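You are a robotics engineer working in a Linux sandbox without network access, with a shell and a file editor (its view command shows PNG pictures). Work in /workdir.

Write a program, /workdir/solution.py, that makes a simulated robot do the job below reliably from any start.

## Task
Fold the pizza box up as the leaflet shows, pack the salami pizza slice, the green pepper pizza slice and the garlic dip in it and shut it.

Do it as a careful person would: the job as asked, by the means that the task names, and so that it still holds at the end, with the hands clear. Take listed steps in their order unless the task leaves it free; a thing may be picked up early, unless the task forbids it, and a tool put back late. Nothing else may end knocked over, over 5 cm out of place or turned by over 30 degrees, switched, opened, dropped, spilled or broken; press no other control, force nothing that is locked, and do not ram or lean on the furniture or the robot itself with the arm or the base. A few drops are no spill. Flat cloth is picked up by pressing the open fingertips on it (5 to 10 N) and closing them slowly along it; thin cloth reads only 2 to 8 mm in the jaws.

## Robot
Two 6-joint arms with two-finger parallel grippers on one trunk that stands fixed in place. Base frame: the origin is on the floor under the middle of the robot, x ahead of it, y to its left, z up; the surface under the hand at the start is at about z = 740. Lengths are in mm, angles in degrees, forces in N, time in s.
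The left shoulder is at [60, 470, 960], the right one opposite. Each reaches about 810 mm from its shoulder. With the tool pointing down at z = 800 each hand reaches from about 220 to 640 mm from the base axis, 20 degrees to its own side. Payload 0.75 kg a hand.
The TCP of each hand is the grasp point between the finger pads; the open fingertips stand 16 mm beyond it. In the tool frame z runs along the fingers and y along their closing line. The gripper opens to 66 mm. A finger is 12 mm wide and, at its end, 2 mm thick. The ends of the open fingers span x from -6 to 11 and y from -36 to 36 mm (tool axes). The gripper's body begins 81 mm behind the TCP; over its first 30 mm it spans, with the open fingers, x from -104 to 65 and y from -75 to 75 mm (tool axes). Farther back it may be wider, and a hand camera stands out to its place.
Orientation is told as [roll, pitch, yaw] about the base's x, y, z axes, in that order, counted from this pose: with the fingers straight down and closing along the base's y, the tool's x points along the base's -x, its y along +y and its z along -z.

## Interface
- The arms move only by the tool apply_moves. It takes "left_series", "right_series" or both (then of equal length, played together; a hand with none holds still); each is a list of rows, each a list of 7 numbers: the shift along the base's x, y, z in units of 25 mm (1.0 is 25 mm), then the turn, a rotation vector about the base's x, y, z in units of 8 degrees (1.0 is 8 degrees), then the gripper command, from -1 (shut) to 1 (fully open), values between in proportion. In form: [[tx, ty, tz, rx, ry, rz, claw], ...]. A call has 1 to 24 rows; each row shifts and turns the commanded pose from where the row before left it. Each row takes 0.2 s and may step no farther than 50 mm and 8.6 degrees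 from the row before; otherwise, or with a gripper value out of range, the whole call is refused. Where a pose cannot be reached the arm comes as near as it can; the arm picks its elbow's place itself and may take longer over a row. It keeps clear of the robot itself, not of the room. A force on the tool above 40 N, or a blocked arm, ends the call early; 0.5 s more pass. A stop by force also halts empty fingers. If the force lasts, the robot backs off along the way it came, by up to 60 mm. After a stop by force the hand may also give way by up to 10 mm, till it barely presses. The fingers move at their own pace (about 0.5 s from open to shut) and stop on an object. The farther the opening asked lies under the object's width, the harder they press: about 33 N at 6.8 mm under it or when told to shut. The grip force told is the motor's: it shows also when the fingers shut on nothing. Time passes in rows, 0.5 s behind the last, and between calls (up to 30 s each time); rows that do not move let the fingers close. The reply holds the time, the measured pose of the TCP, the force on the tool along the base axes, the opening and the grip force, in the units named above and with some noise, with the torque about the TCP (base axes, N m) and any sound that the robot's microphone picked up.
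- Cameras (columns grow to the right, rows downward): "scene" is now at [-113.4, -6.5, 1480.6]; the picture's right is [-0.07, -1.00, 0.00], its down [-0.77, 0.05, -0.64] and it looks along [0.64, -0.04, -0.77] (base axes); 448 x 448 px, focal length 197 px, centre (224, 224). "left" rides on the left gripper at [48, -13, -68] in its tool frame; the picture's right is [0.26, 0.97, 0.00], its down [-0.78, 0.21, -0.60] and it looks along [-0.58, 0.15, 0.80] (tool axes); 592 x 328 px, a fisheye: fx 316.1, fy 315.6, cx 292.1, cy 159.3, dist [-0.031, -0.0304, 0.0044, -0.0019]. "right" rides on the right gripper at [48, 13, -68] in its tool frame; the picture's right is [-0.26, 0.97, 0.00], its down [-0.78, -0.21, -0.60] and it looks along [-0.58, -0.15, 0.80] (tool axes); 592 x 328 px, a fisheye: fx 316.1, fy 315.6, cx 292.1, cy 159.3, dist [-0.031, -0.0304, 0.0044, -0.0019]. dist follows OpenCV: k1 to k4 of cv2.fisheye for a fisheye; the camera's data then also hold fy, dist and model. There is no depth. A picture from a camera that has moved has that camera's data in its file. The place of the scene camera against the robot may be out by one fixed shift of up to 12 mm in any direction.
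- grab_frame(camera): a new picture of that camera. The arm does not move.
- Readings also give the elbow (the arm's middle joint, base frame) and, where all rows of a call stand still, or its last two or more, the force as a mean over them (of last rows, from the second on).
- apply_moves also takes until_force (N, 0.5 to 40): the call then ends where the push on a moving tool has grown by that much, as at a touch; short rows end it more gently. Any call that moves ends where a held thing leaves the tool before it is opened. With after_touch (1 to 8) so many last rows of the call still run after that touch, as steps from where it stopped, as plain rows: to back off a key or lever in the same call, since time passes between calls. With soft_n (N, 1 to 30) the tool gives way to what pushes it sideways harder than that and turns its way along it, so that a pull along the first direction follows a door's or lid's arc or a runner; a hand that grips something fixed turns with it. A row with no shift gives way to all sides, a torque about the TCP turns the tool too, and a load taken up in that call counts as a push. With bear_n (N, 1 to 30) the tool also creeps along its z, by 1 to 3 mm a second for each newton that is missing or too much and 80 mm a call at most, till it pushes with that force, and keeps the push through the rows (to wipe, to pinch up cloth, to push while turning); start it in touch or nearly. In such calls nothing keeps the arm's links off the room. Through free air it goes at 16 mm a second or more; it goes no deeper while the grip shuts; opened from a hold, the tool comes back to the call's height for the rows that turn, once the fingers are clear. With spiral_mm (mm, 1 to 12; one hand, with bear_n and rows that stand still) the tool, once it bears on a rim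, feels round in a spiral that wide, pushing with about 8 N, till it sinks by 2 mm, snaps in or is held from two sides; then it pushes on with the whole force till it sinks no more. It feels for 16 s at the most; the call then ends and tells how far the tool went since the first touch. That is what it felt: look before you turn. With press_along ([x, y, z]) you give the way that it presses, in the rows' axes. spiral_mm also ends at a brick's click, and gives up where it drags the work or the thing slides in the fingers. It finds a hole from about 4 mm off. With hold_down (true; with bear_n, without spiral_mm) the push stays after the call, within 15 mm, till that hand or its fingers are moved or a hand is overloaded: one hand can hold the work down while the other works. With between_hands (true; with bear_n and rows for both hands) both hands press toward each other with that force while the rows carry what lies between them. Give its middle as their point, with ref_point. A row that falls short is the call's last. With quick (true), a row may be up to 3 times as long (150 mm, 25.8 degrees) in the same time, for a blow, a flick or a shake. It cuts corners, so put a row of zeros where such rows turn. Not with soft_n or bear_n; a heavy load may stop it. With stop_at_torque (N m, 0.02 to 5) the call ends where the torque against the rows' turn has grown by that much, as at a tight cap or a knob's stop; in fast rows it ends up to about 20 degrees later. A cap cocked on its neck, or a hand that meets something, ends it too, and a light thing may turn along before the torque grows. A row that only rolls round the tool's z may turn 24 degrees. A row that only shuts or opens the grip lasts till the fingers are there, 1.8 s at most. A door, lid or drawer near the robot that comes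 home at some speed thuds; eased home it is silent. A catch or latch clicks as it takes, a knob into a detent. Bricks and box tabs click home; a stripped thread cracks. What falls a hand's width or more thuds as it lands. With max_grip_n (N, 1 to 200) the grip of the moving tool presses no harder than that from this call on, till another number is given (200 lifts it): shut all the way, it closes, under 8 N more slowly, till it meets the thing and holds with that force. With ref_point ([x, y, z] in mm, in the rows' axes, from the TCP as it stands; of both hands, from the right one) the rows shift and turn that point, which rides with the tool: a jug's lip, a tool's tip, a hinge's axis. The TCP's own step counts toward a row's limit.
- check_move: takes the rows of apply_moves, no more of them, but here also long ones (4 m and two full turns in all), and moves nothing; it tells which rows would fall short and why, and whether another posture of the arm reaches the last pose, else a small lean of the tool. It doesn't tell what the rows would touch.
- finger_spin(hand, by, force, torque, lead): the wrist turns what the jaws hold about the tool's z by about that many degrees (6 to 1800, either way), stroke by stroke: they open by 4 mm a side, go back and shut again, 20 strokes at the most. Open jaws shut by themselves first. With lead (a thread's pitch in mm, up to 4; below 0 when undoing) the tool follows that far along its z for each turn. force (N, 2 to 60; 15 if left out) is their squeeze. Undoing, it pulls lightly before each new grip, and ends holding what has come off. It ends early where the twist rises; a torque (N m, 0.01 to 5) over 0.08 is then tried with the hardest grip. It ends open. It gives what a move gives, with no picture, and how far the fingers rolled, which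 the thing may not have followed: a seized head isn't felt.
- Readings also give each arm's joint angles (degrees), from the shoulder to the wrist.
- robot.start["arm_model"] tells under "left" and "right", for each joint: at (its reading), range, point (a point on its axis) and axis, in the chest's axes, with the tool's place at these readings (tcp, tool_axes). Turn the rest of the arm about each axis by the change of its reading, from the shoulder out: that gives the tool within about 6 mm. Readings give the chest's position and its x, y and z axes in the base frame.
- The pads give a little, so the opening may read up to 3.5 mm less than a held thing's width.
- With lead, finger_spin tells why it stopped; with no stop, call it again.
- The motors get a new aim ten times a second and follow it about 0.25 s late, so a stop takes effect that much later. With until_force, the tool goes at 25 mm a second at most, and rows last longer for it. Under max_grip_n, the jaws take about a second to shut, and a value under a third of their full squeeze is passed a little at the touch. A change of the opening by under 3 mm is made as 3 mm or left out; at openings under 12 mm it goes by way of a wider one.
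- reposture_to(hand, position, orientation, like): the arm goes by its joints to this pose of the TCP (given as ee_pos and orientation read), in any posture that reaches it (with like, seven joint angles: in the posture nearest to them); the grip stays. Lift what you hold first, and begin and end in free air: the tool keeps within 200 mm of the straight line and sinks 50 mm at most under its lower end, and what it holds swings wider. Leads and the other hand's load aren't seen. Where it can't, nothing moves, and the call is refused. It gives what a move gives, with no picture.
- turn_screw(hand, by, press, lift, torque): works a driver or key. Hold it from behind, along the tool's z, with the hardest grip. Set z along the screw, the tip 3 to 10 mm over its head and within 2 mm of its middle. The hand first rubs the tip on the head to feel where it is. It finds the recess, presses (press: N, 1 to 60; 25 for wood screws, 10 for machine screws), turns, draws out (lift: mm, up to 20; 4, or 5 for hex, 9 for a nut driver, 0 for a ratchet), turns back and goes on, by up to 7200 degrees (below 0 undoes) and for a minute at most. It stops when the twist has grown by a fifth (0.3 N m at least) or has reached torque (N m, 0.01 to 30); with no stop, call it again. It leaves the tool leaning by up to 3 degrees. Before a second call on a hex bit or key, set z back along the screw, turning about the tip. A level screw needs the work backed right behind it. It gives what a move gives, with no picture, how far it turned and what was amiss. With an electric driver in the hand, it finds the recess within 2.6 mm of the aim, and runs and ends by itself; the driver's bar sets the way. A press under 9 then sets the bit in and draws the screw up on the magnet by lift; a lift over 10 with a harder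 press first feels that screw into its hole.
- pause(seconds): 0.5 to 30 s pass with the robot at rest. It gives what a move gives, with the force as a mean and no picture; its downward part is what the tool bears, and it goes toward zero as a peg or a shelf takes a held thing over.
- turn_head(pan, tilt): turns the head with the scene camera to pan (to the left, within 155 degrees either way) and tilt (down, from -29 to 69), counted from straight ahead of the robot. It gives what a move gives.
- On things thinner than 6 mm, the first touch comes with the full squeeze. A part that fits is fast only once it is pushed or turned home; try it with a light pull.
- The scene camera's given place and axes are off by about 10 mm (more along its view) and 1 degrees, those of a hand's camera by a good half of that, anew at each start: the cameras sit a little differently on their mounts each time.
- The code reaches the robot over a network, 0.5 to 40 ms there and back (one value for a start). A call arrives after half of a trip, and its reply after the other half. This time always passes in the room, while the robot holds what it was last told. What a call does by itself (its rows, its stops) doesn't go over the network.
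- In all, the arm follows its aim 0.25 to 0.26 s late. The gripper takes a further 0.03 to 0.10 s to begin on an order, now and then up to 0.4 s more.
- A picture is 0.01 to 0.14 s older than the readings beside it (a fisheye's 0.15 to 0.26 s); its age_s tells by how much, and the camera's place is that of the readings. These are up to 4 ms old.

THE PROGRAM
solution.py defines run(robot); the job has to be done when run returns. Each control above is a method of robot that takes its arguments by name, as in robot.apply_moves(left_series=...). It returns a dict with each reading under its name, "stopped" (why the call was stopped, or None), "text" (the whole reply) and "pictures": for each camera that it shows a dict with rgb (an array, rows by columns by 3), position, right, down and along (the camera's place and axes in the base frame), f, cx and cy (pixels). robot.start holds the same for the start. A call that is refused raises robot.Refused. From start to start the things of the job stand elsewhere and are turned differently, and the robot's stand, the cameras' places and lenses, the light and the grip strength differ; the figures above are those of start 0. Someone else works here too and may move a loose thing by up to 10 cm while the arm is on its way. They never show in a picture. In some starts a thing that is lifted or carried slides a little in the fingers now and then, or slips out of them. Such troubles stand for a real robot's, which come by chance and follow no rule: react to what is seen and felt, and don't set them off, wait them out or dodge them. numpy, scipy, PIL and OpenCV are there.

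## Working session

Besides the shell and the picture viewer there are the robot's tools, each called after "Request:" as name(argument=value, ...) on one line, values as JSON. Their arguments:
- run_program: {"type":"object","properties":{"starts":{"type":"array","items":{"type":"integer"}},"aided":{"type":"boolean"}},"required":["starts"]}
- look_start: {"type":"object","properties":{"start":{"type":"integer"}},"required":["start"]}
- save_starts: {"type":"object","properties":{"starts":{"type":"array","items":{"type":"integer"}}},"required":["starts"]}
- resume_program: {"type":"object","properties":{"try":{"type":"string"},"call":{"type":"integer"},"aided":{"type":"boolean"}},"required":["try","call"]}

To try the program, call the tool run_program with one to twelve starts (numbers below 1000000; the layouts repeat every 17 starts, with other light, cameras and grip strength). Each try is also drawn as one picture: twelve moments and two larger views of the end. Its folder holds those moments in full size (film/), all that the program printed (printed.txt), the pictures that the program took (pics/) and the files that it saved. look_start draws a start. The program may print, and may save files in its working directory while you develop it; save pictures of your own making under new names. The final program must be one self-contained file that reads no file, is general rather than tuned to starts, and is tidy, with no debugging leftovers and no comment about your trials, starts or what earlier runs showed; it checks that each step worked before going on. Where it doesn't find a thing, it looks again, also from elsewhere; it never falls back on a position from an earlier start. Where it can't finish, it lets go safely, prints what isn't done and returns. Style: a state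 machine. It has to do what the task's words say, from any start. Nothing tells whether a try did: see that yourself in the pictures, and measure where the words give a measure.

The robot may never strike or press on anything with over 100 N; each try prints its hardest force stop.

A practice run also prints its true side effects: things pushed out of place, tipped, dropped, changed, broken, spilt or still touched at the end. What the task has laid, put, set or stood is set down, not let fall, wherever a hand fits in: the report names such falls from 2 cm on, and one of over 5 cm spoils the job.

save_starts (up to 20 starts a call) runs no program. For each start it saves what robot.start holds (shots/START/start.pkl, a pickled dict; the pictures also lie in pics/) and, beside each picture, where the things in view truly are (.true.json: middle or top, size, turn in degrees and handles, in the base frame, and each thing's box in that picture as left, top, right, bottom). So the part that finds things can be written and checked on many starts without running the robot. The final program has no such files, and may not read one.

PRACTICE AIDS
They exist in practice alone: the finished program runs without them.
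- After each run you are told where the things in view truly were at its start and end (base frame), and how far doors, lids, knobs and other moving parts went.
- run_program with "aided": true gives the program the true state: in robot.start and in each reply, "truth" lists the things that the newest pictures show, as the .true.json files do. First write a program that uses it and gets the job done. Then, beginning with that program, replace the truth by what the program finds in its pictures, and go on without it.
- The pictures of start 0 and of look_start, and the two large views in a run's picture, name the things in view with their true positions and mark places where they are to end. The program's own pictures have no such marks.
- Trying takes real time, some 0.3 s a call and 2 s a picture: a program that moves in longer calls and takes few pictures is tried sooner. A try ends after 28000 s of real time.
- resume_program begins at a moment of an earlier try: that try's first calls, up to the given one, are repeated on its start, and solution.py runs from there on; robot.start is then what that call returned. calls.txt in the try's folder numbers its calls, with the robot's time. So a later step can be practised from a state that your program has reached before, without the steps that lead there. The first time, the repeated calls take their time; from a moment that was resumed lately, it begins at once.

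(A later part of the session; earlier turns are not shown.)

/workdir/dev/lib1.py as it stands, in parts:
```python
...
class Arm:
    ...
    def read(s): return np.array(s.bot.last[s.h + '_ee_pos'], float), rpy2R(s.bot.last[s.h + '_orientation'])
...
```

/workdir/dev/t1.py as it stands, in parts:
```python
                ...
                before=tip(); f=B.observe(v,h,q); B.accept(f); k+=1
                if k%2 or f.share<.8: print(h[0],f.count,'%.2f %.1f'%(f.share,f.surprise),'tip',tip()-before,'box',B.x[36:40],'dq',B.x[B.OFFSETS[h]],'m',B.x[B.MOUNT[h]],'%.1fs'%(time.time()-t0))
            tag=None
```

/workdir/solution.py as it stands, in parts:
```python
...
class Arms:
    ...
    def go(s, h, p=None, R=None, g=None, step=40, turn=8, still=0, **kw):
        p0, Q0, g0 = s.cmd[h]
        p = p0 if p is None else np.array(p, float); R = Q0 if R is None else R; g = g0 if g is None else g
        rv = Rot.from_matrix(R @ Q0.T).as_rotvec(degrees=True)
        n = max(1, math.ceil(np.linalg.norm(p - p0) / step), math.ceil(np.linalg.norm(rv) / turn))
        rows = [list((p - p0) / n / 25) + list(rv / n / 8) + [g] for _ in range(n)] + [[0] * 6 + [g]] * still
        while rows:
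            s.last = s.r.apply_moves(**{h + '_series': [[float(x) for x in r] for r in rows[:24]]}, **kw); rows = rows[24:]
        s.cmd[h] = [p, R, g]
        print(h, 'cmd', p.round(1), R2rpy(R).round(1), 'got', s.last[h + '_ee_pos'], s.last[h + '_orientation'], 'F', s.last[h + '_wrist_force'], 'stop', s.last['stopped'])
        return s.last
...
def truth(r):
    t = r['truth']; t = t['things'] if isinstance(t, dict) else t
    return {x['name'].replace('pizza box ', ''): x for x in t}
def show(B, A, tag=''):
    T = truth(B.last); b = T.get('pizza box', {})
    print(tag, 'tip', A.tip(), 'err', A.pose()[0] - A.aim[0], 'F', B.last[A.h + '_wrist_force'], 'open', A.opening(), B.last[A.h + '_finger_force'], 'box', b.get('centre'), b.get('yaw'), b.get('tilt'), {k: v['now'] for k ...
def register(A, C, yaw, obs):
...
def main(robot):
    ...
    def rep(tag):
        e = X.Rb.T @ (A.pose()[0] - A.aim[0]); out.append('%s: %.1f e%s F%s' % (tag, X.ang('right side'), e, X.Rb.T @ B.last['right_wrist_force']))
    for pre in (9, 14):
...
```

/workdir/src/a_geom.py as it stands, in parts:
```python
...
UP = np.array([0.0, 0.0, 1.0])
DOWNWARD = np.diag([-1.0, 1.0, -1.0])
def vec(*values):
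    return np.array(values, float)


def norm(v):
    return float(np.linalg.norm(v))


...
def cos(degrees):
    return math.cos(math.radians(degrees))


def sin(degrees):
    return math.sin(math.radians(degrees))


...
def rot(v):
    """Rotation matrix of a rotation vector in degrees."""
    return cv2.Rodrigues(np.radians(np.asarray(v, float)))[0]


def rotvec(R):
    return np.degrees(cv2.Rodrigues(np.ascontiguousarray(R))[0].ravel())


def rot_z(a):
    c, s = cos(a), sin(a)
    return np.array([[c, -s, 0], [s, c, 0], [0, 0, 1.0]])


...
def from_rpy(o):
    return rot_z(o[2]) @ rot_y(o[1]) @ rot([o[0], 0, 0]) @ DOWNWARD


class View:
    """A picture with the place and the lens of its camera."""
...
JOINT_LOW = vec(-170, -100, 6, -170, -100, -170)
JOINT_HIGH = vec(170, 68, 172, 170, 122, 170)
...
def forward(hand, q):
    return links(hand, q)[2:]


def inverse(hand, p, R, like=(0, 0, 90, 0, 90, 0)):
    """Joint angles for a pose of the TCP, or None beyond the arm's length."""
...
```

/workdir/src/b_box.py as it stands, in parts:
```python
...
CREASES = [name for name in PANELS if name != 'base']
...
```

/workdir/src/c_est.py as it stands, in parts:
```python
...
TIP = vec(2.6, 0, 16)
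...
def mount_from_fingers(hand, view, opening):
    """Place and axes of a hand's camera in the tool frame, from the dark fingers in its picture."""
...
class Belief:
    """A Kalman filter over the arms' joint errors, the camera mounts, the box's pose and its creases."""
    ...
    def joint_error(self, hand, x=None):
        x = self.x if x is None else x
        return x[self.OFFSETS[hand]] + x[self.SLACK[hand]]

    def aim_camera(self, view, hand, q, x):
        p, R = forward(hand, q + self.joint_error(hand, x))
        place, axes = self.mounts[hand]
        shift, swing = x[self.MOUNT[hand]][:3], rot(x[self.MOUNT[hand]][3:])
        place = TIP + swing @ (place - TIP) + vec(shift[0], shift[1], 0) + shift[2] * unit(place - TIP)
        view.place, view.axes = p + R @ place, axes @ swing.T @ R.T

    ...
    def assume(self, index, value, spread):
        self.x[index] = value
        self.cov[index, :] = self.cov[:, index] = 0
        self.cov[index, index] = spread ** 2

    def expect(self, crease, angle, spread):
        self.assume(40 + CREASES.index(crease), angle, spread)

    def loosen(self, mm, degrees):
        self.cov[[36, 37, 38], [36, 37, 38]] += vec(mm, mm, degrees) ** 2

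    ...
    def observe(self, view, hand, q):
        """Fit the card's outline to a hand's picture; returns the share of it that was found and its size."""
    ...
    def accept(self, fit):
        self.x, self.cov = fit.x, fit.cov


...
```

View /tmp/a.png

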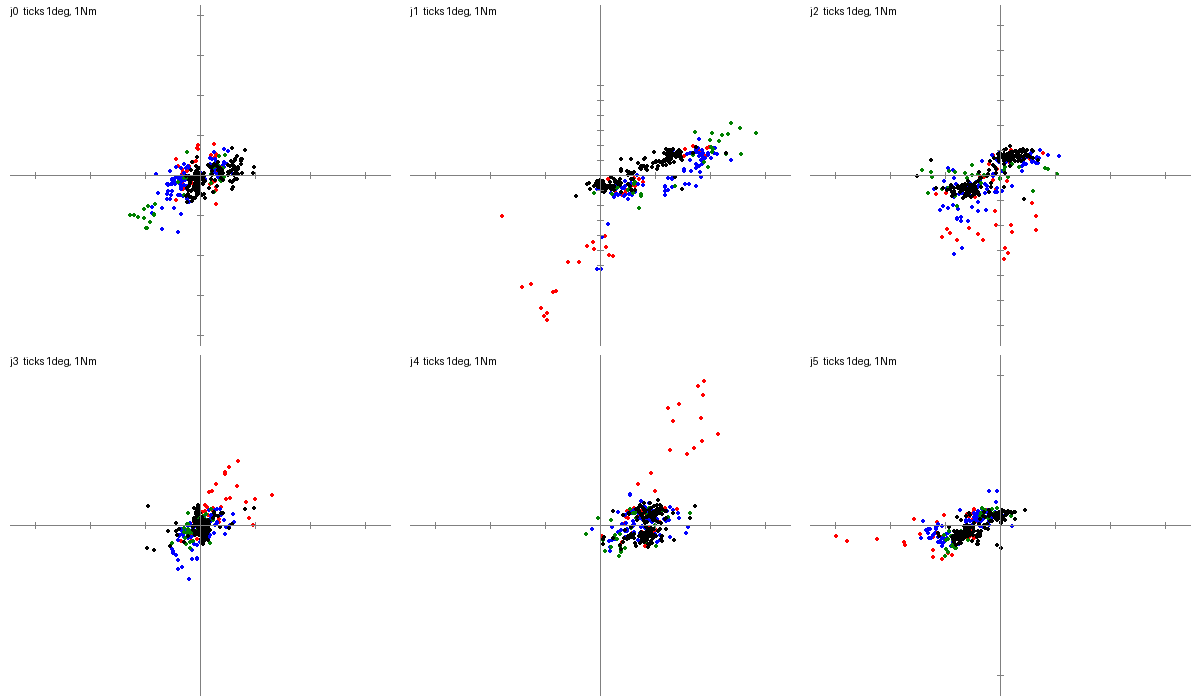

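```bash
cd /workdir/src
cat > d_hand.py <<'E'
# ---------------------------------------------------------------- moving a hand

PLAY = vec(0.27, 0.55, 0.36, 0.2, 0.25, 0.25)
STIFFNESS = vec(65, 340, 220, 55, 50, 12)
NO_FORCE = np.zeros(3)


class Trouble(Exception):
    """A step did not go as it should."""


class Hand:
    """One arm. Moves are asked for where things truly are; joint errors, sag and play are made up for."""

    def __init__(self, robot, belief, name):
        self.robot, self.belief, self.name = robot, belief, name
        self.reply, self.queue = robot.start, []
        self.width = self.opening()
        self.restart()

    def restart(self):
        self.told = self.joints()
        self.rest, self.sag = self.told.copy(), np.zeros(6)
        self.aim, self.force, self.at = self.pose(), NO_FORCE, TIP

    def reading(self, what):
        return self.reply[self.name + '_' + what]

    def opening(self):
        return self.reading('opening')

    def joints(self):
        rough = np.array(self.reading('joint angles'), float)[[0, 1, 3, 4, 5, 6]]
        q = inverse(self.name, np.array(self.reading('ee_pos'), float), from_rpy(self.reading('orientation')), rough)
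        return q if q is not None and abs(q - rough).max() < 1 else rough

    def pose(self):
        return forward(self.name, self.joints() + self.belief.joint_error(self.name))

    def point(self, at=None):
        p, R = self.pose()
        return p + R @ (self.at if at is None else at)

    def goal(self, at=None):
        return self.aim[0] + self.aim[1] @ (self.at if at is None else at)

    def solve(self, p, R):
        q = inverse(self.name, p, R, self.told)
        if q is None or (q < JOINT_LOW).any() or (q > JOINT_HIGH).any():
            raise Trouble('the %s hand cannot reach %s' % (self.name, p.round()))
        return q

    def give(self, q, at, force):
        """How far the soft joints must be commanded past q to push with this force."""
        def point(joints):
            p, R = forward(self.name, joints)
            return p + R @ at
        torque = np.array([(point(q + 0.1 * d) - point(q)) @ force for d in np.eye(6)]) / math.radians(0.1) / 1000
        return np.degrees(torque / STIFFNESS)

    def add_row(self, q, width, force):
        self.aim, self.width, self.force = forward(self.name, q), width, force
        want = q - self.belief.joint_error(self.name) - self.sag
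        if force.any():
            want = want + self.give(q, self.at, force)
        change = want - self.rest
        told = np.where(abs(change) > 0.04, want + PLAY * np.sign(change), self.told)
        told[2] = max(told[2], 13.0)
        (p0, R0), (p1, R1) = forward(self.name, self.told), forward(self.name, told)
        self.told, self.rest = told, np.clip(self.rest, told - PLAY, told + PLAY)
        row = np.r_[(p1 - p0) / 25, rotvec(R1 @ R0.T) / 8]
        parts = int(max(norm(row[:3]) / 1.95, norm(row[3:]) / 1.06)) + 1
        self.queue += [[float(v) for v in row / parts] + [float(np.clip(width / 33 - 1, -1, 1))]] * parts

    def move(self, point=None, R=None, at=None, width=None, force=NO_FORCE, rows=1, step=30.0, turn=6.0):
        """Queue a straight move of the tool point `at`."""
        self.at = self.at if at is None else at
        start, R0, width0, force0 = self.goal(), self.aim[1], self.width, self.force
        way = np.zeros(3) if point is None else point - start
        swing = np.zeros(3) if R is None else rotvec(R @ R0.T)
        width = width0 if width is None else width
        rows = max(rows, math.ceil(norm(way) / step), math.ceil(norm(swing) / turn))
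        for t in np.arange(1, rows + 1) / rows:
            Rt = rot(swing * t) @ R0
            self.add_row(self.solve(start + way * t - Rt @ self.at, Rt), width0 + (width - width0) * t,
                         force0 + (force - force0) * t)
        return self

    def swing(self, point, R, at=TIP, width=None):
        """Queue a move that is straight in the joints."""
        self.at = at
        q0, q1 = self.solve(*self.aim), self.solve(point - R @ at, R)
        (p0, R0), (p1, R1) = self.aim, forward(self.name, q1)
        rows = math.ceil(max(norm(p1 - p0) / 38, norm(rotvec(R1 @ R0.T)) / 7, abs(q1 - q0).max() / 8, 1))
        for t in np.arange(1, rows + 1) / rows:
            self.add_row(q0 + (q1 - q0) * t, self.width if width is None else width, NO_FORCE)
        return self

    def run(self, free=False, **options):
        """Play the queued rows. `free` says that they end clear of everything, so the sag can be measured."""
        rows, self.queue = self.queue, []
        for k in range(0, len(rows), 24):
            self.reply = self.robot.apply_moves(**{self.name + '_series': rows[k:k + 24]}, **options)
            if self.reply['stopped']:
                self.restart()
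                raise Trouble(self.reply['stopped'])
        if free:
            self.sag = self.joints() - self.rest
        return self

    def settle(self, within=2.0):
        """Finish a move in free air close to its goal."""
        self.run(free=True)
        for _ in range(3):
            if norm(self.point() - self.goal()) < within:
                break
            self.move().run(free=True)
        return self

    def picture(self):
        self.queue += [[0.0] * 6 + [float(np.clip(self.width / 33 - 1, -1, 1))]]
        self.run()
        view = View(self.robot.grab_frame(camera=self.name)['pictures'][self.name])
        if self.name not in self.belief.mounts:
            self.belief.mounts[self.name] = mount_from_fingers(self.name, view, self.opening())
        self.belief.aim_camera(view, self.name, self.joints(), self.belief.x)
        return view


E
cat > /workdir/dev/aid.py <<'E'
import pickle
np.set_printoptions(precision=1,suppress=True,linewidth=220)
NAMES={'right side':'side+','left side':'side-','right front ear':'front ear+','left front ear':'front ear-','right back ear':'back ear+','left back ear':'back ear-','front wall':'front','wall top':'top','inner wall':'inner','back wall':'back','lid':'lid','right lid wing':'wing+','left lid wing':'wing-','lid flap':'flap'}
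def ab(k): return ''.join(w[0] for w in k.split()[:-1])+(k.split()[-1][0] if ' ' in k else k[:2])+(k[-1] if k[-1] in '+-' else '')
class Logged:
    def __init__(s, robot):
        s._r = robot; s.start = robot.start; s.Refused = robot.Refused; s.log = [('start', {}, robot.start)]; s.T={}; s.now={}; s._up(robot.start)
    def _up(s,r):
        t=r.get('truth'); t=(t['things'] if isinstance(t,dict) else t) or []
        s.now={NAMES.get(x['name'].replace('pizza box ',''),x['name']):x for x in t}; s.T.update(s.now)
    def __getattr__(s, name):
        f = getattr(s._r, name)
        def g(**kw):
            r = f(**kw); s.log.append((name, kw, r)); s._up(r); return r
        return g
    def note(s, *a): s.log.append(('note', a, {}))
    def ang(s,n): return s.T[n]['now']
    def state(s):
        b=s.now.get('pizza box')
        return ('%.0f,%.0f,%.0f y%.0f t%.0f '%(*b['centre'],b['yaw'],b.get('tilt',0)) if b else '')+' '.join('%s=%.0f'%(ab(k),s.now[k]['now']) for k in CREASES if k in s.now and abs(s.now[k]['now'])>1.5)
    def save(s):
        with open('log.pkl', 'wb') as f: pickle.dump(s.log, f)
class Lab:
    def __init__(s, robot):
        s.r=robot; s.B=Belief(); s.L=Hand(robot,s.B,'left'); s.R=Hand(robot,s.B,'right'); s.sync(12,3)
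    def sync(s,mm=6,deg=1.5,pose=True):
        b=s.r.T['pizza box']
        if pose: s.B.assume(36,b['centre'][0],mm); s.B.assume(37,b['centre'][1],mm); s.B.assume(38,b['yaw'],deg)
        for k in CREASES:
            if k in s.r.T: s.B.expect(k,s.r.T[k]['now'],0.3 if k in s.r.now else 3)
    def W(s,u,v,z): x=s.B.x; return vec(x[36],x[37],x[39])+rot_z(x[38])@vec(u,v,z)
    def D(s,u,v,z): return rot_z(s.B.x[38])@vec(u,v,z)
    def local(s,p): return (p-s.W(0,0,0))@rot_z(s.B.x[38])
    def O(s,yaw,tilt=(0,0,0)): return rot_z(s.B.x[38])@rot(tilt)@rot_z(yaw)@DOWNWARD
    def look(s,H,loose=0,quiet=True):
        v=H.picture(); s.sync(pose=False); s.B.loosen(loose,loose/4); s.r.note('belief',H.name,H.joints(),s.B.x.copy(),s.B.cov.copy(),dict(s.B.mounts)); f=s.B.observe(v,H.name,H.joints())
        if f.share>0.5 and f.count>15: s.B.accept(f)
        else: quiet=False
        H.aim=H.pose()
        if not quiet: print('look',H.name,f.count,'%.2f %.1f'%(f.share,f.surprise),s.B.x[36:40])
        return v
    def rep(s,H,tag):
        Rb=rot_z(s.B.x[38]); print(tag,s.local(H.point()).round(),'e',((H.point()-H.goal())@Rb).round(),'F',(np.array(H.reading('wrist_force'))@Rb).round(),'o%.0f/%.0f'%(H.opening(),H.reading('finger_force')),s.r.state())
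def run(robot):
    L = Logged(robot)
    try: main(Lab(L))
    finally: L.save()
E
cat > /workdir/dev/mk.sh <<'E'
#!/bin/bash
cd /workdir; cat src/a_geom.py src/b_box.py src/c_est.py src/d_hand.py dev/aid.py "$@" > solution.py; python3 -m py_compile solution.py
E
chmod +x /workdir/dev/mk.sh
cat > /workdir/dev/e7.py <<'E'
def finger(w, s): return vec(2.6, s*w/2, 16)
def main(X):
    A, H, W, O, D = X.R, X.L, X.W, X.O, X.D
    A.swing(W(0,-130,170), O(0,(0,25,0))).run(True); X.look(A)
    A.swing(W(60,-110,120), O(90)).run(True); X.look(A)
    H.swing(W(-20,230,170), O(0,(0,25,0))).run(True); X.look(H)
    H.swing(W(0,200,120), O(-90,(-35,0,0))).run(True); X.look(H)
    # stiffness
    P=W(150,-200,0); A.move(P+30*UP,width=0).settle(); A.move(P+6*UP).settle()
    X.r.note('stiff')
    for F in [(0,0,-5),(0,0,-12),(0,0,-22),(6,0,-22),(0,0,-22),(-6,0,-22),(0,0,-22),(0,6,-22),(0,0,-22),(0,-6,-22),(0,0,-22),(0,0,-5)]:
        A.move(P,force=vec(*F),rows=2).run(); X.r.note('F',F,A.told.copy(),A.rest.copy(),A.sag.copy())
    A.move(P+60*UP,width=66).run(True)
    OUT=finger(66,-1); v0=-45
    A.move(W(145,v0,40),O(90,(0,8,0)),at=OUT).run(True); X.look(A)
    H.move(W(20,60,40),O(-90,(-40,0,0)),width=0).settle(); H.move(W(20,60,9)).settle(); H.move(W(20,60,3),force=-22*UP,rows=3).run(); X.rep(H,'hold')
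    X.look(A,3)
    A.move(W(143,v0,7)).settle(); A.move(W(143,v0,0),force=-3*UP,rows=2).run(); X.rep(A,'down')
    N=7
    A.move(W(135.5,v0,0),force=D(-N,0,-3),rows=3).run(); X.rep(A,'in')
    for a in (5,10,20,30,45,60,75,90):
        T=min(3,a/8)
        A.move(W(86.5+49*cos(a),v0,1.5+49*sin(a)),force=D(-N*cos(a)-T*sin(a),0,-N*sin(a)+T*cos(a)),rows=2).run(); X.rep(A,a)
        if a>=20 and X.r.ang('side+')<3: break
    A.picture(); A.move(A.goal()+D(25,0,25)).run(True); X.look(A); X.rep(A,'rel')
    X.r.pause(seconds=5); X.rep(A,'5s')
    if X.r.ang('side+')>10:
      for goal in (110,135):
        a0=X.r.ang('side+'); A.move(W(86.5+49*cos(a0)+12,v0,65),O(90,(0,10,0))).run(True)
        A.move(W(86.5+49*cos(a0)+12,v0,min(30,49*sin(a0)-10))).settle()
        for a in np.arange(goal,a0,-20)[::-1]:
            A.move(W(86.5+38*cos(a)+1.5*sin(a),v0,1.5+38*sin(a)-1.5*cos(a)),force=D(-3*sin(a),0,3*cos(a)),rows=2).run(); X.rep(A,'p%d'%a)
        A.move(W(125,v0,50)).run(True); X.look(A); X.rep(A,'rel')
      X.r.pause(seconds=20); X.rep(A,'20s'); X.r.grab_frame(camera='scene'); H.picture()
E
/workdir/dev/mk.sh dev/e7.py
```

```text
(no output)
```

Request:
run_program(starts=[14], aided=true)

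```text
start 14: the program ran to its end; ended at 59 s after 56 calls; force stops 0; side effects: pz box is still touched; picture: runs/010_start14/film.png
truly, at the start (base frame, mm): pizza box middle [358.0, -113.0, 741.0], turned 6.0 degrees; salami pizza slice middle [492.0, 341.0, 761.0], turned -90.0 degrees; pizza box inside top [358.0, -111.0, 743.0], turned 6.0 degrees; green pepper pizza slice middle [405.0, 339.0, 761.0], turned 90.0 degrees; garlic dip middle [310.0, 340.0, 764.0], turned -90.0 degrees; pizza box back wall middle [345.0, 3.0, 741.0], turned to -0.0 degrees (shut 90.0, open 0.0); pizza box right back ear middle [456.0, 15.0, 741.0], turned to 0.0 degrees (shut 90.0, open 0.0); pizza box left back ear middle [235.0, -10.0, 741.0], turned to 0.0 degrees (shut 90.0, open 0.0); pizza box lid middle [333.0, 113.0, 741.0], turned to 0.0 degrees (shut 90.0, open 0.0); pizza serving board middle [400.0, 340.0, 746.0], turned -90.0 degrees; pizza box right side middle [469.0, -100.0, 741.0], turned to 0.0 degrees (shut 90.0, open 0.0); pizza box left side middle [248.0, -125.0, 741.0], turned to 0.0 degrees (shut 90.0, open 0.0); pizza box right lid wing middle [433.0, 128.0, 741.0], turned to 0.0 degrees (shut 90.0, open 0.0); pizza box left lid wing middle [232.0, 105.0, 741.0], turned to 0.0 degrees (shut 90.0, open 0.0); pizza box front wall middle [371.0, -228.0, 741.0], turned to -0.0 degrees (shut 90.0, open 0.0); pizza box lid flap middle [321.0, 219.0, 741.0], turned to 0.0 degrees (shut 90.0, open 0.0)
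truly, at the end (base frame, mm): pizza box middle [353.0, -113.0, 741.0], turned 4.0 degrees; salami pizza slice middle [492.0, 341.0, 761.0], turned -90.0 degrees; pizza box inside top [353.0, -111.0, 743.0], turned 4.0 degrees; green pepper pizza slice middle [405.0, 339.0, 761.0], turned 90.0 degrees; garlic dip middle [310.0, 340.0, 764.0], turned -90.0 degrees; pizza box back wall middle [344.0, 3.0, 741.0], turned to 0.0 degrees (shut 90.0, open 0.0); pizza box right side middle [464.0, -104.0, 742.0], turned to 0.3 degrees (shut 90.0, open 0.0); pizza box right back ear middle [455.0, 11.0, 742.0], turned to 0.1 degrees (shut 90.0, open 0.0); pizza box right front ear middle [473.0, -221.0, 742.0], turned to 0.0 degrees (shut 90.0, open 0.0); pizza box left back ear middle [234.0, -6.0, 742.0], turned to 0.0 degrees (shut 90.0, open 0.0); pizza box left side middle [242.0, -121.0, 742.0], turned to 0.0 degrees (shut 90.0, open 0.0); pizza box lid middle [336.0, 114.0, 742.0], turned to -0.0 degrees (shut 90.0, open 0.0); pizza box front wall middle [362.0, -229.0, 742.0], turned to 0.0 degrees (shut 90.0, open 0.0); pizza box right lid wing middle [436.0, 125.0, 742.0], turned to 0.0 degrees (shut 90.0, open 0.0); pizza box wall top middle [364.0, -256.0, 742.0], turned to -0.0 degrees (shut 90.0, open 0.0); pizza box inner wall middle [367.0, -284.0, 742.0], turned to -0.0 degrees (shut 90.0, open 0.0)
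truly, parts that move: pizza box back wall turns from 90 (shut) to 0 (open) degrees: -0 at the start, -0 to -0 on the way, 0 at the end; pizza box right back ear turns from 90 (shut) to 0 (open) degrees: 0 at the start, 0 to 0.1 on the way, 0.1 at the end; pizza box left back ear turns from 90 (shut) to 0 (open) degrees: 0 at the start, 0 to 0 on the way, 0 at the end; pizza box lid turns from 90 (shut) to 0 (open) degrees: 0 at the start, 0 to 0 on the way, -0 at the end; pizza box right side turns from 90 (shut) to 0 (open) degrees: 0 at the start, 0 to 6 on the way, 0.3 at the end; pizza box left side turns from 90 (shut) to 0 (open) degrees: 0 at the start, 0 to 0 on the way, 0 at the end; pizza box right lid wing turns from 90 (shut) to 0 (open) degrees: 0 at the start, 0 to 0 on the way, 0 at the end; pizza box left lid wing turns from 90 (shut) to 0 (open) degrees: 0 at the start, 0 to 0 on the way, 0 at the end
hold [21. 61.  5.] e [1. 1. 2.] F [ 4. -4. 19.] o0/23 358,-113,741 y6 t0 
down [142. -46.  -0.] e [-1. -1. -0.] F [2. 1. 3.] o66/0 358,-113,741 y6 t0 
in [131. -48.  -1.] e [-4. -3. -1.] F [15.  3. -1.] o66/0 355,-113,741 y5 t0 
5 [130. -48.   2.] e [-5. -3. -4.] F [10. -0. -5.] o66/0 355,-113,741 y5 t0 si+=3
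10 [129. -49.   5.] e [-6. -4. -5.] F [12.  3. -5.] o66/0 354,-113,741 y4 t0 si+=6
20 [111. -33.  11.] e [-22.  12.  -7.] F [ 8.  5. -3.] o66/0 353,-113,741 y4 t0 
rel [163. -47.  43.] e [0. 0. 0.] F [-5. -3.  0.] o66/0 353,-113,741 y4 t0 
5s [163. -47.  43.] e [0. 0. 0.] F [-5. -3.  0.] o66/0 353,-113,741 y4 t0
```

```bash
cat > /workdir/dev/e8.py <<'E'
def finger(w, s): return vec(2.6, s*w/2, 16)
def main(X):
    A, H, W, O, D = X.R, X.L, X.W, X.O, X.D
    A.swing(W(0,-130,170), O(0,(0,25,0))).run(True); X.look(A)
    A.swing(W(60,-110,120), O(90)).run(True); X.look(A)
    v0=-30; u0=83
    for P,N in ((25,14),(32,22)):
        w=135.5-u0+8; t0=math.degrees(3/w)+0.3
        A.move(W(u0,v0,40),O(90,(0,t0,0)),at=finger(w,1),width=w).run(True); X.look(A,8)
        A.move(W(u0-2,v0,9)).settle(1.5); X.rep(A,'over')
        A.move(W(u0-2,v0,3),force=-8*UP,rows=2).run(); X.rep(A,'down')
        u1=X.local(A.point())[0]; w=135.5-u1
        A.move(W(u1,v0,3),force=-8*UP); p=A.aim; A.queue=A.queue[:-1]+A.queue[-1:]
        for ww,F in ((w+1,12),(w,P)):
            A.at=finger(ww,1); A.width=ww; A.aim=(W(u1,v0,3)-A.aim[1]@A.at,A.aim[1]); A.move(force=-F*UP,rows=2).run()
        X.rep(A,'near')
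        A.move(width=w-N/4.85,force=-P*UP,rows=2).run(); X.rep(A,'pinch')
        for a in (5,10,15,20,25,30,40,50):
            A.move(R=O(90,(0,t0-a,0)),force=-P*UP,rows=2).run(); X.rep(A,a)
            if a>=10 and X.r.ang('side+')<2: break
        A.move(width=66,force=-P*UP,rows=2).run(); X.rep(A,'open'); A.move(A.goal()+50*UP).run(True); X.rep(A,'rel')
        if X.r.ang('side+')>5: break
    X.look(A); X.r.pause(seconds=10); X.rep(A,'10s')
E
cd /workdir; /workdir/dev/mk.sh dev/e8.py; cat > dev/an14.py <<'E'
for f in 'a_geom'.split(): exec(open('/workdir/src/'+f+'.py').read())
import pickle
np.set_printoptions(precision=2,suppress=True,linewidth=200)
L=pickle.load(open('/workdir/runs/010_start14/log.pkl','rb')); h='right'
for i,(n,kw,r) in enumerate(L):
    if n=='note' and kw[0]=='F':
        r=L[i-1][2]; q=inverse(h,np.array(r[h+'_ee_pos']),from_rpy(r[h+'_orientation']))
        print(kw[1],r[h+'_wrist_force'],r[h+'_ee_pos'],'lag',q-kw[3]-kw[4])
E
python3 dev/an14.py
```

```text
(0, 0, -5) [-1.7, 0.3, 6.5] [528.6, -298.2, 757.2] lag [ 0.1  -0.5  -0.   -0.01 -0.    0.16]
(0, 0, -12) [-1.6, 0.0, 10.7] [528.6, -298.3, 757.2] lag [ 0.09 -1.09 -0.43 -0.01  0.04  0.15]
(0, 0, -22) [0.4, 0.7, 21.1] [528.7, -298.5, 757.2] lag [ 0.07 -1.99 -0.95 -0.02 -0.03  0.13]
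(6, 0, -22) [-9.1, 0.2, 13.0] [528.9, -298.1, 757.0] lag [ 0.99 -1.71 -0.49  0.47  1.37  0.05]
(0, 0, -22) [2.1, -0.2, 19.2] [528.7, -298.6, 757.2] lag [ 0.06 -2.   -0.95 -0.06 -0.03  0.03]
(-6, 0, -22) [11.4, 0.5, 14.9] [528.9, -299.0, 757.7] lag [-0.91 -2.26 -1.52 -0.47 -1.36  0.1 ]
(0, 0, -22) [3.5, 1.5, 9.2] [529.1, -298.5, 757.5] lag [ 0.03 -2.02 -0.97  0.03 -0.08 -0.35]
(0, 6, -22) [-3.1, -9.3, 12.8] [529.0, -298.9, 757.5] lag [-2.46 -1.97 -0.7  -1.15  0.43 -0.29]
(0, 0, -22) [1.2, 2.2, 16.2] [529.1, -298.7, 757.6] lag [ 0.04 -1.97 -1.09 -0.08  0.1  -0.37]
(0, -6, -22) [2.9, 9.5, 16.1] [529.1, -298.3, 757.5] lag [ 2.58 -2.02 -1.34  0.98 -0.42 -0.33]
(0, 0, -22) [0.8, -0.5, 11.3] [529.1, -298.5, 757.5] lag [ 0.06 -1.89 -1.23 -0.07  0.26 -0.36]
(0, 0, -5) [-4.6, -1.1, -0.6] [529.2, -298.4, 758.4] lag [ 0.1  -0.41 -0.46 -0.11  0.59 -0.26]
```

Request:
run_program(starts=[14], aided=true)

```text
start 14: the program ran to its end; ended at 47 s after 39 calls; force stops 0; side effects: none; picture: runs/011_start14/film.png
truly, at the start (base frame, mm): pizza box middle [358.0, -113.0, 741.0], turned 6.0 degrees; salami pizza slice middle [492.0, 341.0, 761.0], turned -90.0 degrees; pizza box inside top [358.0, -111.0, 743.0], turned 6.0 degrees; green pepper pizza slice middle [405.0, 339.0, 761.0], turned 90.0 degrees; garlic dip middle [310.0, 340.0, 764.0], turned -90.0 degrees; pizza box back wall middle [345.0, 3.0, 741.0], turned to -0.0 degrees (shut 90.0, open 0.0); pizza box right back ear middle [456.0, 15.0, 741.0], turned to 0.0 degrees (shut 90.0, open 0.0); pizza box left back ear middle [235.0, -10.0, 741.0], turned to 0.0 degrees (shut 90.0, open 0.0); pizza box lid middle [333.0, 113.0, 741.0], turned to 0.0 degrees (shut 90.0, open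 0.0); pizza serving board middle [400.0, 340.0, 746.0], turned -90.0 degrees; pizza box right side middle [469.0, -100.0, 741.0], turned to 0.0 degrees (shut 90.0, open 0.0); pizza box left side middle [248.0, -125.0, 741.0], turned to 0.0 degrees (shut 90.0, open 0.0); pizza box right lid wing middle [433.0, 128.0, 741.0], turned to 0.0 degrees (shut 90.0, open 0.0); pizza box left lid wing middle [232.0, 105.0, 741.0], turned to 0.0 degrees (shut 90.0, open 0.0); pizza box front wall middle [371.0, -228.0, 741.0], turned to -0.0 degrees (shut 90.0, open 0.0); pizza box lid flap middle [321.0, 219.0, 741.0], turned to 0.0 degrees (shut 90.0, open 0.0)
truly, at the end (base frame, mm): pizza box middle [341.0, -117.0, 742.0], turned 4.0 degrees; salami pizza slice middle [492.0, 341.0, 761.0], turned -90.0 degrees; pizza box inside top [341.0, -115.0, 743.0], turned 4.0 degrees; green pepper pizza slice middle [405.0, 339.0, 761.0], turned 90.0 degrees; garlic dip middle [310.0, 340.0, 764.0], turned -90.0 degrees; pizza box right side middle [452.0, -109.0, 742.0], turned to 1.0 degrees (shut 90.0, open 0.0); pizza box right front ear middle [460.0, -226.0, 742.0], turned to 0.0 degrees (shut 90.0, open 0.0); pizza box right back ear middle [444.0, 6.0, 742.0], turned to 0.0 degrees (shut 90.0, open 0.0); pizza box front wall middle [349.0, -233.0, 742.0], turned to 0.0 degrees (shut 90.0, open 0.0); pizza box wall top middle [351.0, -261.0, 742.0], turned to -0.0 degrees (shut 90.0, open 0.0); pizza box back wall middle [333.0, -1.0, 742.0], turned to 0.0 degrees (shut 90.0, open 0.0); pizza box inner wall middle [353.0, -288.0, 742.0], turned to -0.0 degrees (shut 90.0, open 0.0); pizza box left side middle [230.0, -125.0, 742.0], turned to 0.0 degrees (shut 90.0,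 open 0.0); pizza box left front ear middle [238.0, -242.0, 742.0], turned to 0.0 degrees (shut 90.0, open 0.0); pizza box right lid wing middle [426.0, 120.0, 742.0], turned to 0.0 degrees (shut 90.0, open 0.0); pizza box left back ear middle [222.0, -9.0, 742.0], turned to 0.0 degrees (shut 90.0, open 0.0)
truly, parts that move: pizza box back wall turns from 90 (shut) to 0 (open) degrees: -0 at the start, -0 to -0 on the way, 0 at the end; pizza box right back ear turns from 90 (shut) to 0 (open) degrees: 0 at the start, 0 to 0 on the way, 0 at the end; pizza box left back ear turns from 90 (shut) to 0 (open) degrees: 0 at the start, 0 to 0 on the way, 0 at the end; pizza box lid turns from 90 (shut) to 0 (open) degrees: 0 at the start, 0 to 0 on the way, 0 at the end; pizza box right side turns from 90 (shut) to 0 (open) degrees: 0 at the start, 0 to 1 on the way, 1 at the end; pizza box left side turns from 90 (shut) to 0 (open) degrees: 0 at the start, 0 to 0 on the way, 0 at the end; pizza box right lid wing turns from 90 (shut) to 0 (open) degrees: 0 at the start, 0 to 0 on the way, 0 at the end; pizza box left lid wing turns from 90 (shut) to 0 (open) degrees: 0 at the start, 0 to 0 on the way, 0 at the end
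over [ 80. -31.   9.] e [-1. -1.  0.] F [-6. -4.  1.] o60/0 358,-113,741 y6 t0 
down [ 82. -30.   3.] e [ 1. -0. -0.] F [ 2. -0.  9.] o60/0 358,-113,741 y6 t0 
near [ 86. -31.   3.] e [ 4. -1. -0.] F [ 4. -0. 21.] o54/1 359,-113,741 y7 t0 
pinch [ 85. -31.   3.] e [ 2. -1. -0.] F [ 5.  1. 22.] o52/1 359,-113,741 y7 t0 
5 [ 84. -31.   3.] e [ 2. -1. -0.] F [ 8.  4. 12.] o51/0 359,-113,742 y7 t0 
10 [ 83. -32.   3.] e [ 0. -2. -0.] F [9. 5. 9.] o51/0 358,-113,741 y6 t0 
open [ 83. -32.   3.] e [ 1. -2.  0.] F [ 5.  1. 11.] o65/0 353,-114,741 y6 t0 
rel [ 81. -26.  53.] e [-2.  4. -0.] F [-1.  1. -3.] o66/0 350,-115,742 y5 t0 
over [ 82. -30.   8.] e [ 1.  0. -1.] F [ 7.  4. -2.] o61/0 350,-115,742 y5 t0 
down [ 81. -32.   3.] e [-0. -2. -0.] F [ 3.  1. 10.] o61/1 350,-115,741 y5 t0 
near [ 82. -33.   2.] e [ 2. -3. -1.] F [ 8.  3. 24.] o56/0 351,-115,741 y5 t0 
pinch [ 81. -33.   3.] e [ 1. -3. -0.] F [ 4.  2. 25.] o54/13 351,-115,741 y5 t0 
5 [ 79. -33.   2.] e [-2. -3. -1.] F [ 8.  4. 15.] o50/0 349,-115,741 y5 t0 
10 [ 79. -34.   2.] e [-2. -4. -1.] F [10.  5. 14.] o49/0 349,-115,741 y5 t0 
open [ 79. -34.   3.] e [-1. -4.  0.] F [10.  5. 14.] o65/0 344,-115,741 y4 t0 
rel [ 78. -29.  56.] e [-2.  1.  3.] F [-0.  0. -4.] o66/0 341,-117,742 y4 t0 
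10s [ 85. -28.  59.] e [0. 0. 0.] F [-0. -0. -3.] o66/0 341,-117,742 y4 t0
```

```bash
cd /workdir/dev; cat > chain.py <<'E'
import numpy as np
from scipy.optimize import minimize, fsolve
np.set_printoptions(precision=1,suppress=True,linewidth=200)
Ls=np.array([49,183,49,7,48.]); ms=np.array([.055,.2,.06,.005,.035])
def pts(a):
    c=np.cumsum(a); return np.r_[[[0,0]],np.cumsum(np.c_[Ls*np.cos(c),Ls*np.sin(c)],0)],c[-1]
def solve(k,yld,ratio):
    out=[];x=np.r_[np.zeros(5),1.0]
    for h in (20,40,70,100,130,160,190,220,250):
        def eq(x):
            P,e=pts(x[:5]); N=x[5]; F=N*(-np.array([np.cos(e),np.sin(e)])+ratio*np.array([-np.sin(e),np.cos(e)])); C=(P[1:]+P[:-1])/2
            M=[((P[-1]-P[i])[0]*F[1]-(P[-1]-P[i])[1]*F[0]-(ms[i:]*(C[i:,0]-P[i,0])).sum())/1000 for i in range(5)]
            a=x[:5]; y=np.radians(yld); m=np.where(a<0,50*k*a,np.where(a<y,k*a,k*y+0.1*k*(a-y)))
            return np.r_[(M-m)*10,(P[-1,1]-h)/100]
        x=fsolve(eq,x); P,e=pts(x[:5]); print(h,'v %.0f'%(140.5-P[-1,0]),'N %.1f'%x[5],np.degrees(x[:5]),'end %.0f'%np.degrees(e))
for k,y,r in [(1.3,20,.35),(1.3,20,.2),(0.8,20,.2)]: print(k,y,r); solve(k,y,r)
E
python3 chain.py
```

```text
1.3 20 0.35
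20 v -195 N 0.9 [1.5 1.6 1.1 0.7 0.6] end 6
40 v -193 N 1.3 [3.2 3.3 1.8 1.1 0.9] end 10
70 v -187 N 2.2 [5.7 5.7 3.1 1.8 1.6] end 18
100 v -178 N 4.1 [7.6 8.4 5.4 3.4 3. ] end 28
130 v -175 N 4.9 [8.2 9.4 6.  3.7 3.3] end 31
160 v -172 N 5.0 [ 9.  10.3  6.   3.5  3.1] end 32
190 v -168 N 5.1 [10.  11.2  5.9  3.3  2.8] end 33
220 v -165 N 5.3 [10.7 12.   6.   3.2  2.7] end 35
250 v -162 N 5.5 [11.3 12.7  5.8  3.1  2.7] end 36
1.3 20 0.2
20 v -195 N 1.7 [1.4 1.7 1.2 0.7 0.7] end 6
40 v -193 N 2.9 [3.  3.3 2.2 1.3 1.2] end 11
70 v -190 N 5.2 [3.9 4.8 3.5 2.2 2. ] end 16
100 v -188 N 5.4 [4.9 5.9 3.4 2.  1.7] end 18
130 v -188 N 5.4 [5.2 5.8 3.4 2.  1.7] end 18
160 v -184 N 5.8 [6.6 7.5 3.4 1.6 1.3] end 20
190 v -184 N 5.9 [6.8 7.5 3.5 1.7 1.4] end 21
220 v -179 N 6.2 [8.3 9.3 3.2 1.2 1.1] end 23
250 v -179 N 6.3 [8.3 9.3 3.3 1.2 1.2] end 23
0.8 20 0.2
20 v -195 N 1.5 [1.1 1.7 1.7 1.1 1. ] end 7
40 v -193 N 3.1 [2.2 3.4 3.4 2.3 2.1] end 13
70 v -190 N 3.4 [3.8 5.  3.4 2.  1.7] end 16
100 v -187 N 3.7 [5.4 6.7 3.4 1.6 1.3] end 18
130 v -182 N 3.9 [7.2 8.5 3.3 1.2 0.9] end 21
160 v -182 N 3.9 [7.4 8.5 3.4 1.3 1. ] end 22
190 v -170 N 4.3 [10.6 12.1  2.9  0.3  0.4] end 26
220 v -170 N 4.3 [10.6 12.1  2.9  0.3  0.4] end 26
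250 v -163 N 4.4 [12.4 13.6  2.8  0.1  0. ] end 29/workdir/dev/chain.py:15: RuntimeWarning: The iteration is not making good progress, as measured by the 
 improvement from the last five Jacobian evaluations.
  x=fsolve(eq,x); P,e=pts(x[:5]); print(h,'v %.0f'%(140.5-P[-1,0]),'N %.1f'%x[5],np.degrees(x[:5]),'end %.0f'%np.degrees(e))
/workdir/dev/chain.py:15: RuntimeWarning: The iteration is not making good progress, as measured by the 
 improvement from the last ten iterations.
  x=fsolve(eq,x); P,e=pts(x[:5]); print(h,'v %.0f'%(140.5-P[-1,0]),'N %.1f'%x[5],np.degrees(x[:5]),'end %.0f'%np.degrees(e))
```

```bash
cat > /workdir/dev/e9.py <<'E'
def finger(w, s): return vec(2.6, s*w/2, 16)
def main(X):
    A, H, W, O, D = X.R, X.L, X.W, X.O, X.D
    A.swing(W(0,-130,170), O(0,(0,25,0))).run(True); X.look(A)
    A.swing(W(0,-230,120), O(90)).run(True); X.look(A)
    H.swing(W(-20,230,170), O(0,(0,25,0))).run(True); X.look(H)
    H.swing(W(0,250,120), O(-90,(-35,0,0))).run(True); X.look(H)
    H.move(W(0,250,40),O(-90,(-40,0,0)),width=0).settle(); H.move(W(0,250,9)).settle(); H.move(W(0,250,3),force=-20*UP,rows=3).run(); X.rep(H,'hold')
    OUT=finger(66,-1)
    for N in (4,6):
        A.swing(W(0,-205,40),O(0,(12,0,0)),at=OUT).run(True); X.look(A,3)
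        A.move(W(0,-204,7)).settle(); A.move(W(0,-204,0),force=-3*UP,rows=2).run(); X.rep(A,'down')
        A.move(W(0,-195.5,0),force=D(0,N,-2),rows=3).run(); X.rep(A,'in')
        for a in (3,8,15,25,35,45,55):
            r=336-0.008*a*a
            A.move(W(0,140.5-r*cos(a),1.5+r*sin(a)),force=D(0,N*cos(a),-N*sin(a)),rows=2).run(); X.rep(A,a)
            if a>=8 and X.r.ang('inner')<0.3 and X.r.ang('front')<0.3: break
        X.r.grab_frame(camera='scene'); X.rep(A,'top')
        A.move(A.goal()+D(0,-20,30)).run(True); X.r.grab_frame(camera='scene'); X.rep(A,'rel')
        if a>30: break
    X.r.pause(seconds=10); X.rep(A,'10s'); A.picture(); H.picture()
E
cd /workdir; /workdir/dev/mk.sh dev/e9.py
```

```text
(no output)
```

Request:
run_program(starts=[14], aided=true)

```text
start 14: the program ran to its end; ended at 49 s after 40 calls; force stops 0; side effects: pz box lid is still touched; picture: runs/012_start14/film.png
truly, at the start (base frame, mm): pizza box middle [358.0, -113.0, 741.0], turned 6.0 degrees; salami pizza slice middle [492.0, 341.0, 761.0], turned -90.0 degrees; pizza box inside top [358.0, -111.0, 743.0], turned 6.0 degrees; green pepper pizza slice middle [405.0, 339.0, 761.0], turned 90.0 degrees; garlic dip middle [310.0, 340.0, 764.0], turned -90.0 degrees; pizza box back wall middle [345.0, 3.0, 741.0], turned to -0.0 degrees (shut 90.0, open 0.0); pizza box right back ear middle [456.0, 15.0, 741.0], turned to 0.0 degrees (shut 90.0, open 0.0); pizza box left back ear middle [235.0, -10.0, 741.0], turned to 0.0 degrees (shut 90.0, open 0.0); pizza box lid middle [333.0, 113.0, 741.0], turned to 0.0 degrees (shut 90.0, open 0.0); pizza serving board middle [400.0, 340.0, 746.0], turned -90.0 degrees; pizza box right side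 middle [469.0, -100.0, 741.0], turned to 0.0 degrees (shut 90.0, open 0.0); pizza box left side middle [248.0, -125.0, 741.0], turned to 0.0 degrees (shut 90.0, open 0.0); pizza box right lid wing middle [433.0, 128.0, 741.0], turned to 0.0 degrees (shut 90.0, open 0.0); pizza box left lid wing middle [232.0, 105.0, 741.0], turned to 0.0 degrees (shut 90.0, open 0.0); pizza box front wall middle [371.0, -228.0, 741.0], turned to -0.0 degrees (shut 90.0, open 0.0); pizza box lid flap middle [321.0, 219.0, 741.0], turned to 0.0 degrees (shut 90.0, open 0.0)
truly, at the end (base frame, mm): pizza box middle [358.0, -113.0, 742.0], turned 6.0 degrees; salami pizza slice middle [492.0, 341.0, 761.0], turned -90.0 degrees; pizza box inside top [358.0, -111.0, 744.0], turned 6.0 degrees; green pepper pizza slice middle [405.0, 339.0, 761.0], turned 90.0 degrees; garlic dip middle [310.0, 340.0, 764.0], turned -90.0 degrees; pizza box lid middle [333.0, 113.0, 741.0], turned to 0.8 degrees (shut 90.0, open 0.0); pizza box lid flap middle [321.0, 219.0, 741.0], turned to 0.1 degrees (shut 90.0, open 0.0); pizza box right lid wing middle [433.0, 127.0, 741.0], turned to 0.0 degrees (shut 90.0, open 0.0); pizza box left lid wing middle [232.0, 105.0, 741.0], turned to 0.0 degrees (shut 90.0, open 0.0); pizza box back wall middle [345.0, 2.0, 742.0], turned to -0.8 degrees (shut 90.0, open 0.0); pizza box right back ear middle [456.0, 14.0, 743.0], turned to 1.0 degrees (shut 90.0, open 0.0); pizza box left back ear middle [235.0, -10.0, 743.0], turned to 1.0 degrees (shut 90.0, open 0.0); pizza serving board middle [400.0, 340.0, 746.0], turned -90.0 degrees; pizza box right side middle [469.0, -101.0, 742.0], turned to -0.0 degrees (shut 90.0, open 0.0); pizza box left side middle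 [248.0, -125.0, 742.0], turned to -0.0 degrees (shut 90.0, open 0.0); pizza box front wall middle [371.0, -229.0, 742.0], turned to -0.8 degrees (shut 90.0, open 0.0)
truly, parts that move: pizza box back wall turns from 90 (shut) to 0 (open) degrees: -0 at the start, -0.8 to 2.6 on the way, -0.8 at the end; pizza box right back ear turns from 90 (shut) to 0 (open) degrees: 0 at the start, 0 to 2.7 on the way, 1 at the end; pizza box left back ear turns from 90 (shut) to 0 (open) degrees: 0 at the start, 0 to 1 on the way, 1 at the end; pizza box lid turns from 90 (shut) to 0 (open) degrees: 0 at the start, 0 to 3.2 on the way, 0.8 at the end; pizza box right side turns from 90 (shut) to 0 (open) degrees: 0 at the start, 0 to 0 on the way, -0 at the end; pizza box left side turns from 90 (shut) to 0 (open) degrees: 0 at the start, 0 to 0 on the way, -0 at the end; pizza box right lid wing turns from 90 (shut) to 0 (open) degrees: 0 at the start, 0 to 0 on the way, 0 at the end; pizza box left lid wing turns from 90 (shut) to 0 (open) degrees: 0 at the start, 0 to 0 on the way, 0 at the end
hold [ -1. 254.   4.] e [-1.  4.  1.] F [-2.  4. 24.] o0/21 358,-113,741 y6 t0 
down [  -0. -205.    1.] e [-0. -1.  1.] F [-0. -0. 13.] o66/0 358,-113,742 y6 t0 
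in [   1. -200.    1.] e [ 1. -5.  1.] F [ -8. -11.  12.] o66/0 358,-113,742 y6 t0 
3 [   1. -194.   18.] e [ 1.  1. -1.] F [-1. -5. -5.] o66/0 358,-113,746 y6 t2 fr=2
8 [   1. -191.   46.] e [ 1.  1. -2.] F [-1. -4. -4.] o66/0 358,-112,754 y6 t6 fr=5 to=3 in=2 ba=3 li=3 be+=3
15 [   1. -174.   87.] e [ 1.  8. -1.] F [-1. -1. -4.] o66/0 358,-113,742 y6 t0 
25 [   1. -153.  140.] e [ 1.  7. -1.] F [-0. -1. -3.] o66/0 358,-113,742 y6 t0 
35 [   1. -119.  186.] e [ 1.  7. -2.] F [-0. -0. -3.] o66/0 358,-113,742 y6 t0 
45 [  2. -79. 224.] e [ 2.  6. -4.] F [-5. -4. -2.] o66/0 358,-113,742 y6 t0 
55 [  2. -31. 250.] e [ 2.  7. -7.] F [-5. -5. -3.] o66/0 358,-113,742 y6 t0 
top [  2. -31. 250.] e [ 2.  7. -7.] F [-5. -5. -3.] o66/0 358,-113,742 y6 t0 
rel [ 10. -57. 283.] e [10.  1. -4.] F [-1.  1. -3.] o66/0 358,-113,742 y6 t0 
10s [ 10. -57. 283.] e [10.  1. -4.] F [-1.  1. -3.] o66/0 358,-113,742 y6 t0
```

```bash
cat > /workdir/dev/e10.py <<'E'
def finger(w, s): return vec(2.6, s*w/2, 16)
def main(X):
    A, H, W, O, D = X.R, X.L, X.W, X.O, X.D
    A.swing(W(0,-130,170), O(0,(0,25,0))).run(True); X.look(A)
    A.swing(W(60,-200,120), O(90)).run(True); X.look(A)
    H.swing(W(-20,230,170), O(0,(0,25,0))).run(True); X.look(H)
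    H.swing(W(0,250,120), O(-90,(-35,0,0))).run(True); X.look(H)
    H.move(W(0,200,40),O(-90,(-40,0,0)),width=0).settle(); H.move(W(0,200,9)).settle(); H.move(W(0,200,3),force=-22*UP,rows=3).run(); X.rep(H,'hold')
    w=63; OUT=finger(w,-1); IN=finger(w,1); u=107
    for N,grip in ((5,0),(5,7),(3,4)):
        A.swing(W(u,-155,40),O(0,(7,0,0)),at=OUT,width=w).run(True); X.look(A,3)
        A.move(W(u,-155,7)).settle(); A.move(W(u,-155,0),force=-2*UP,rows=2).run(); X.rep(A,'down')
        A.move(W(u,-147.5,0),force=D(0,N,-1),rows=3).run(); X.rep(A,'in')
        A.move(W(u,-84.5,3),O(0,(0,0,0)),at=IN,force=D(0,N,-10),rows=3).run(); X.rep(A,'pin')
        opt={}
        if grip: opt=dict(max_grip_n=grip); A.width=0; A.move(force=D(0,0,-12),rows=3).run(**opt); X.rep(A,'grip')
        for a in (8,16,28,40,50):
            A.move(R=O(0,(-a,0,0)),force=D(0,0 if grip else N,-12),rows=3).run(); X.rep(A,a)
            if X.r.ang('front ear+')<3: break
        ok=X.r.ang('front ear+')>20
        A.width=66; A.move(force=D(0,0,-8),rows=2).run(max_grip_n=200); X.rep(A,'open'); A.move(A.goal()+D(0,-25,30)).run(True); X.rep(A,'rel')
        if ok: break
    X.r.pause(seconds=10); X.rep(A,'10s'); A.picture()
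E
cd /workdir; /workdir/dev/mk.sh dev/e10.py
```

```text
(no output)
```

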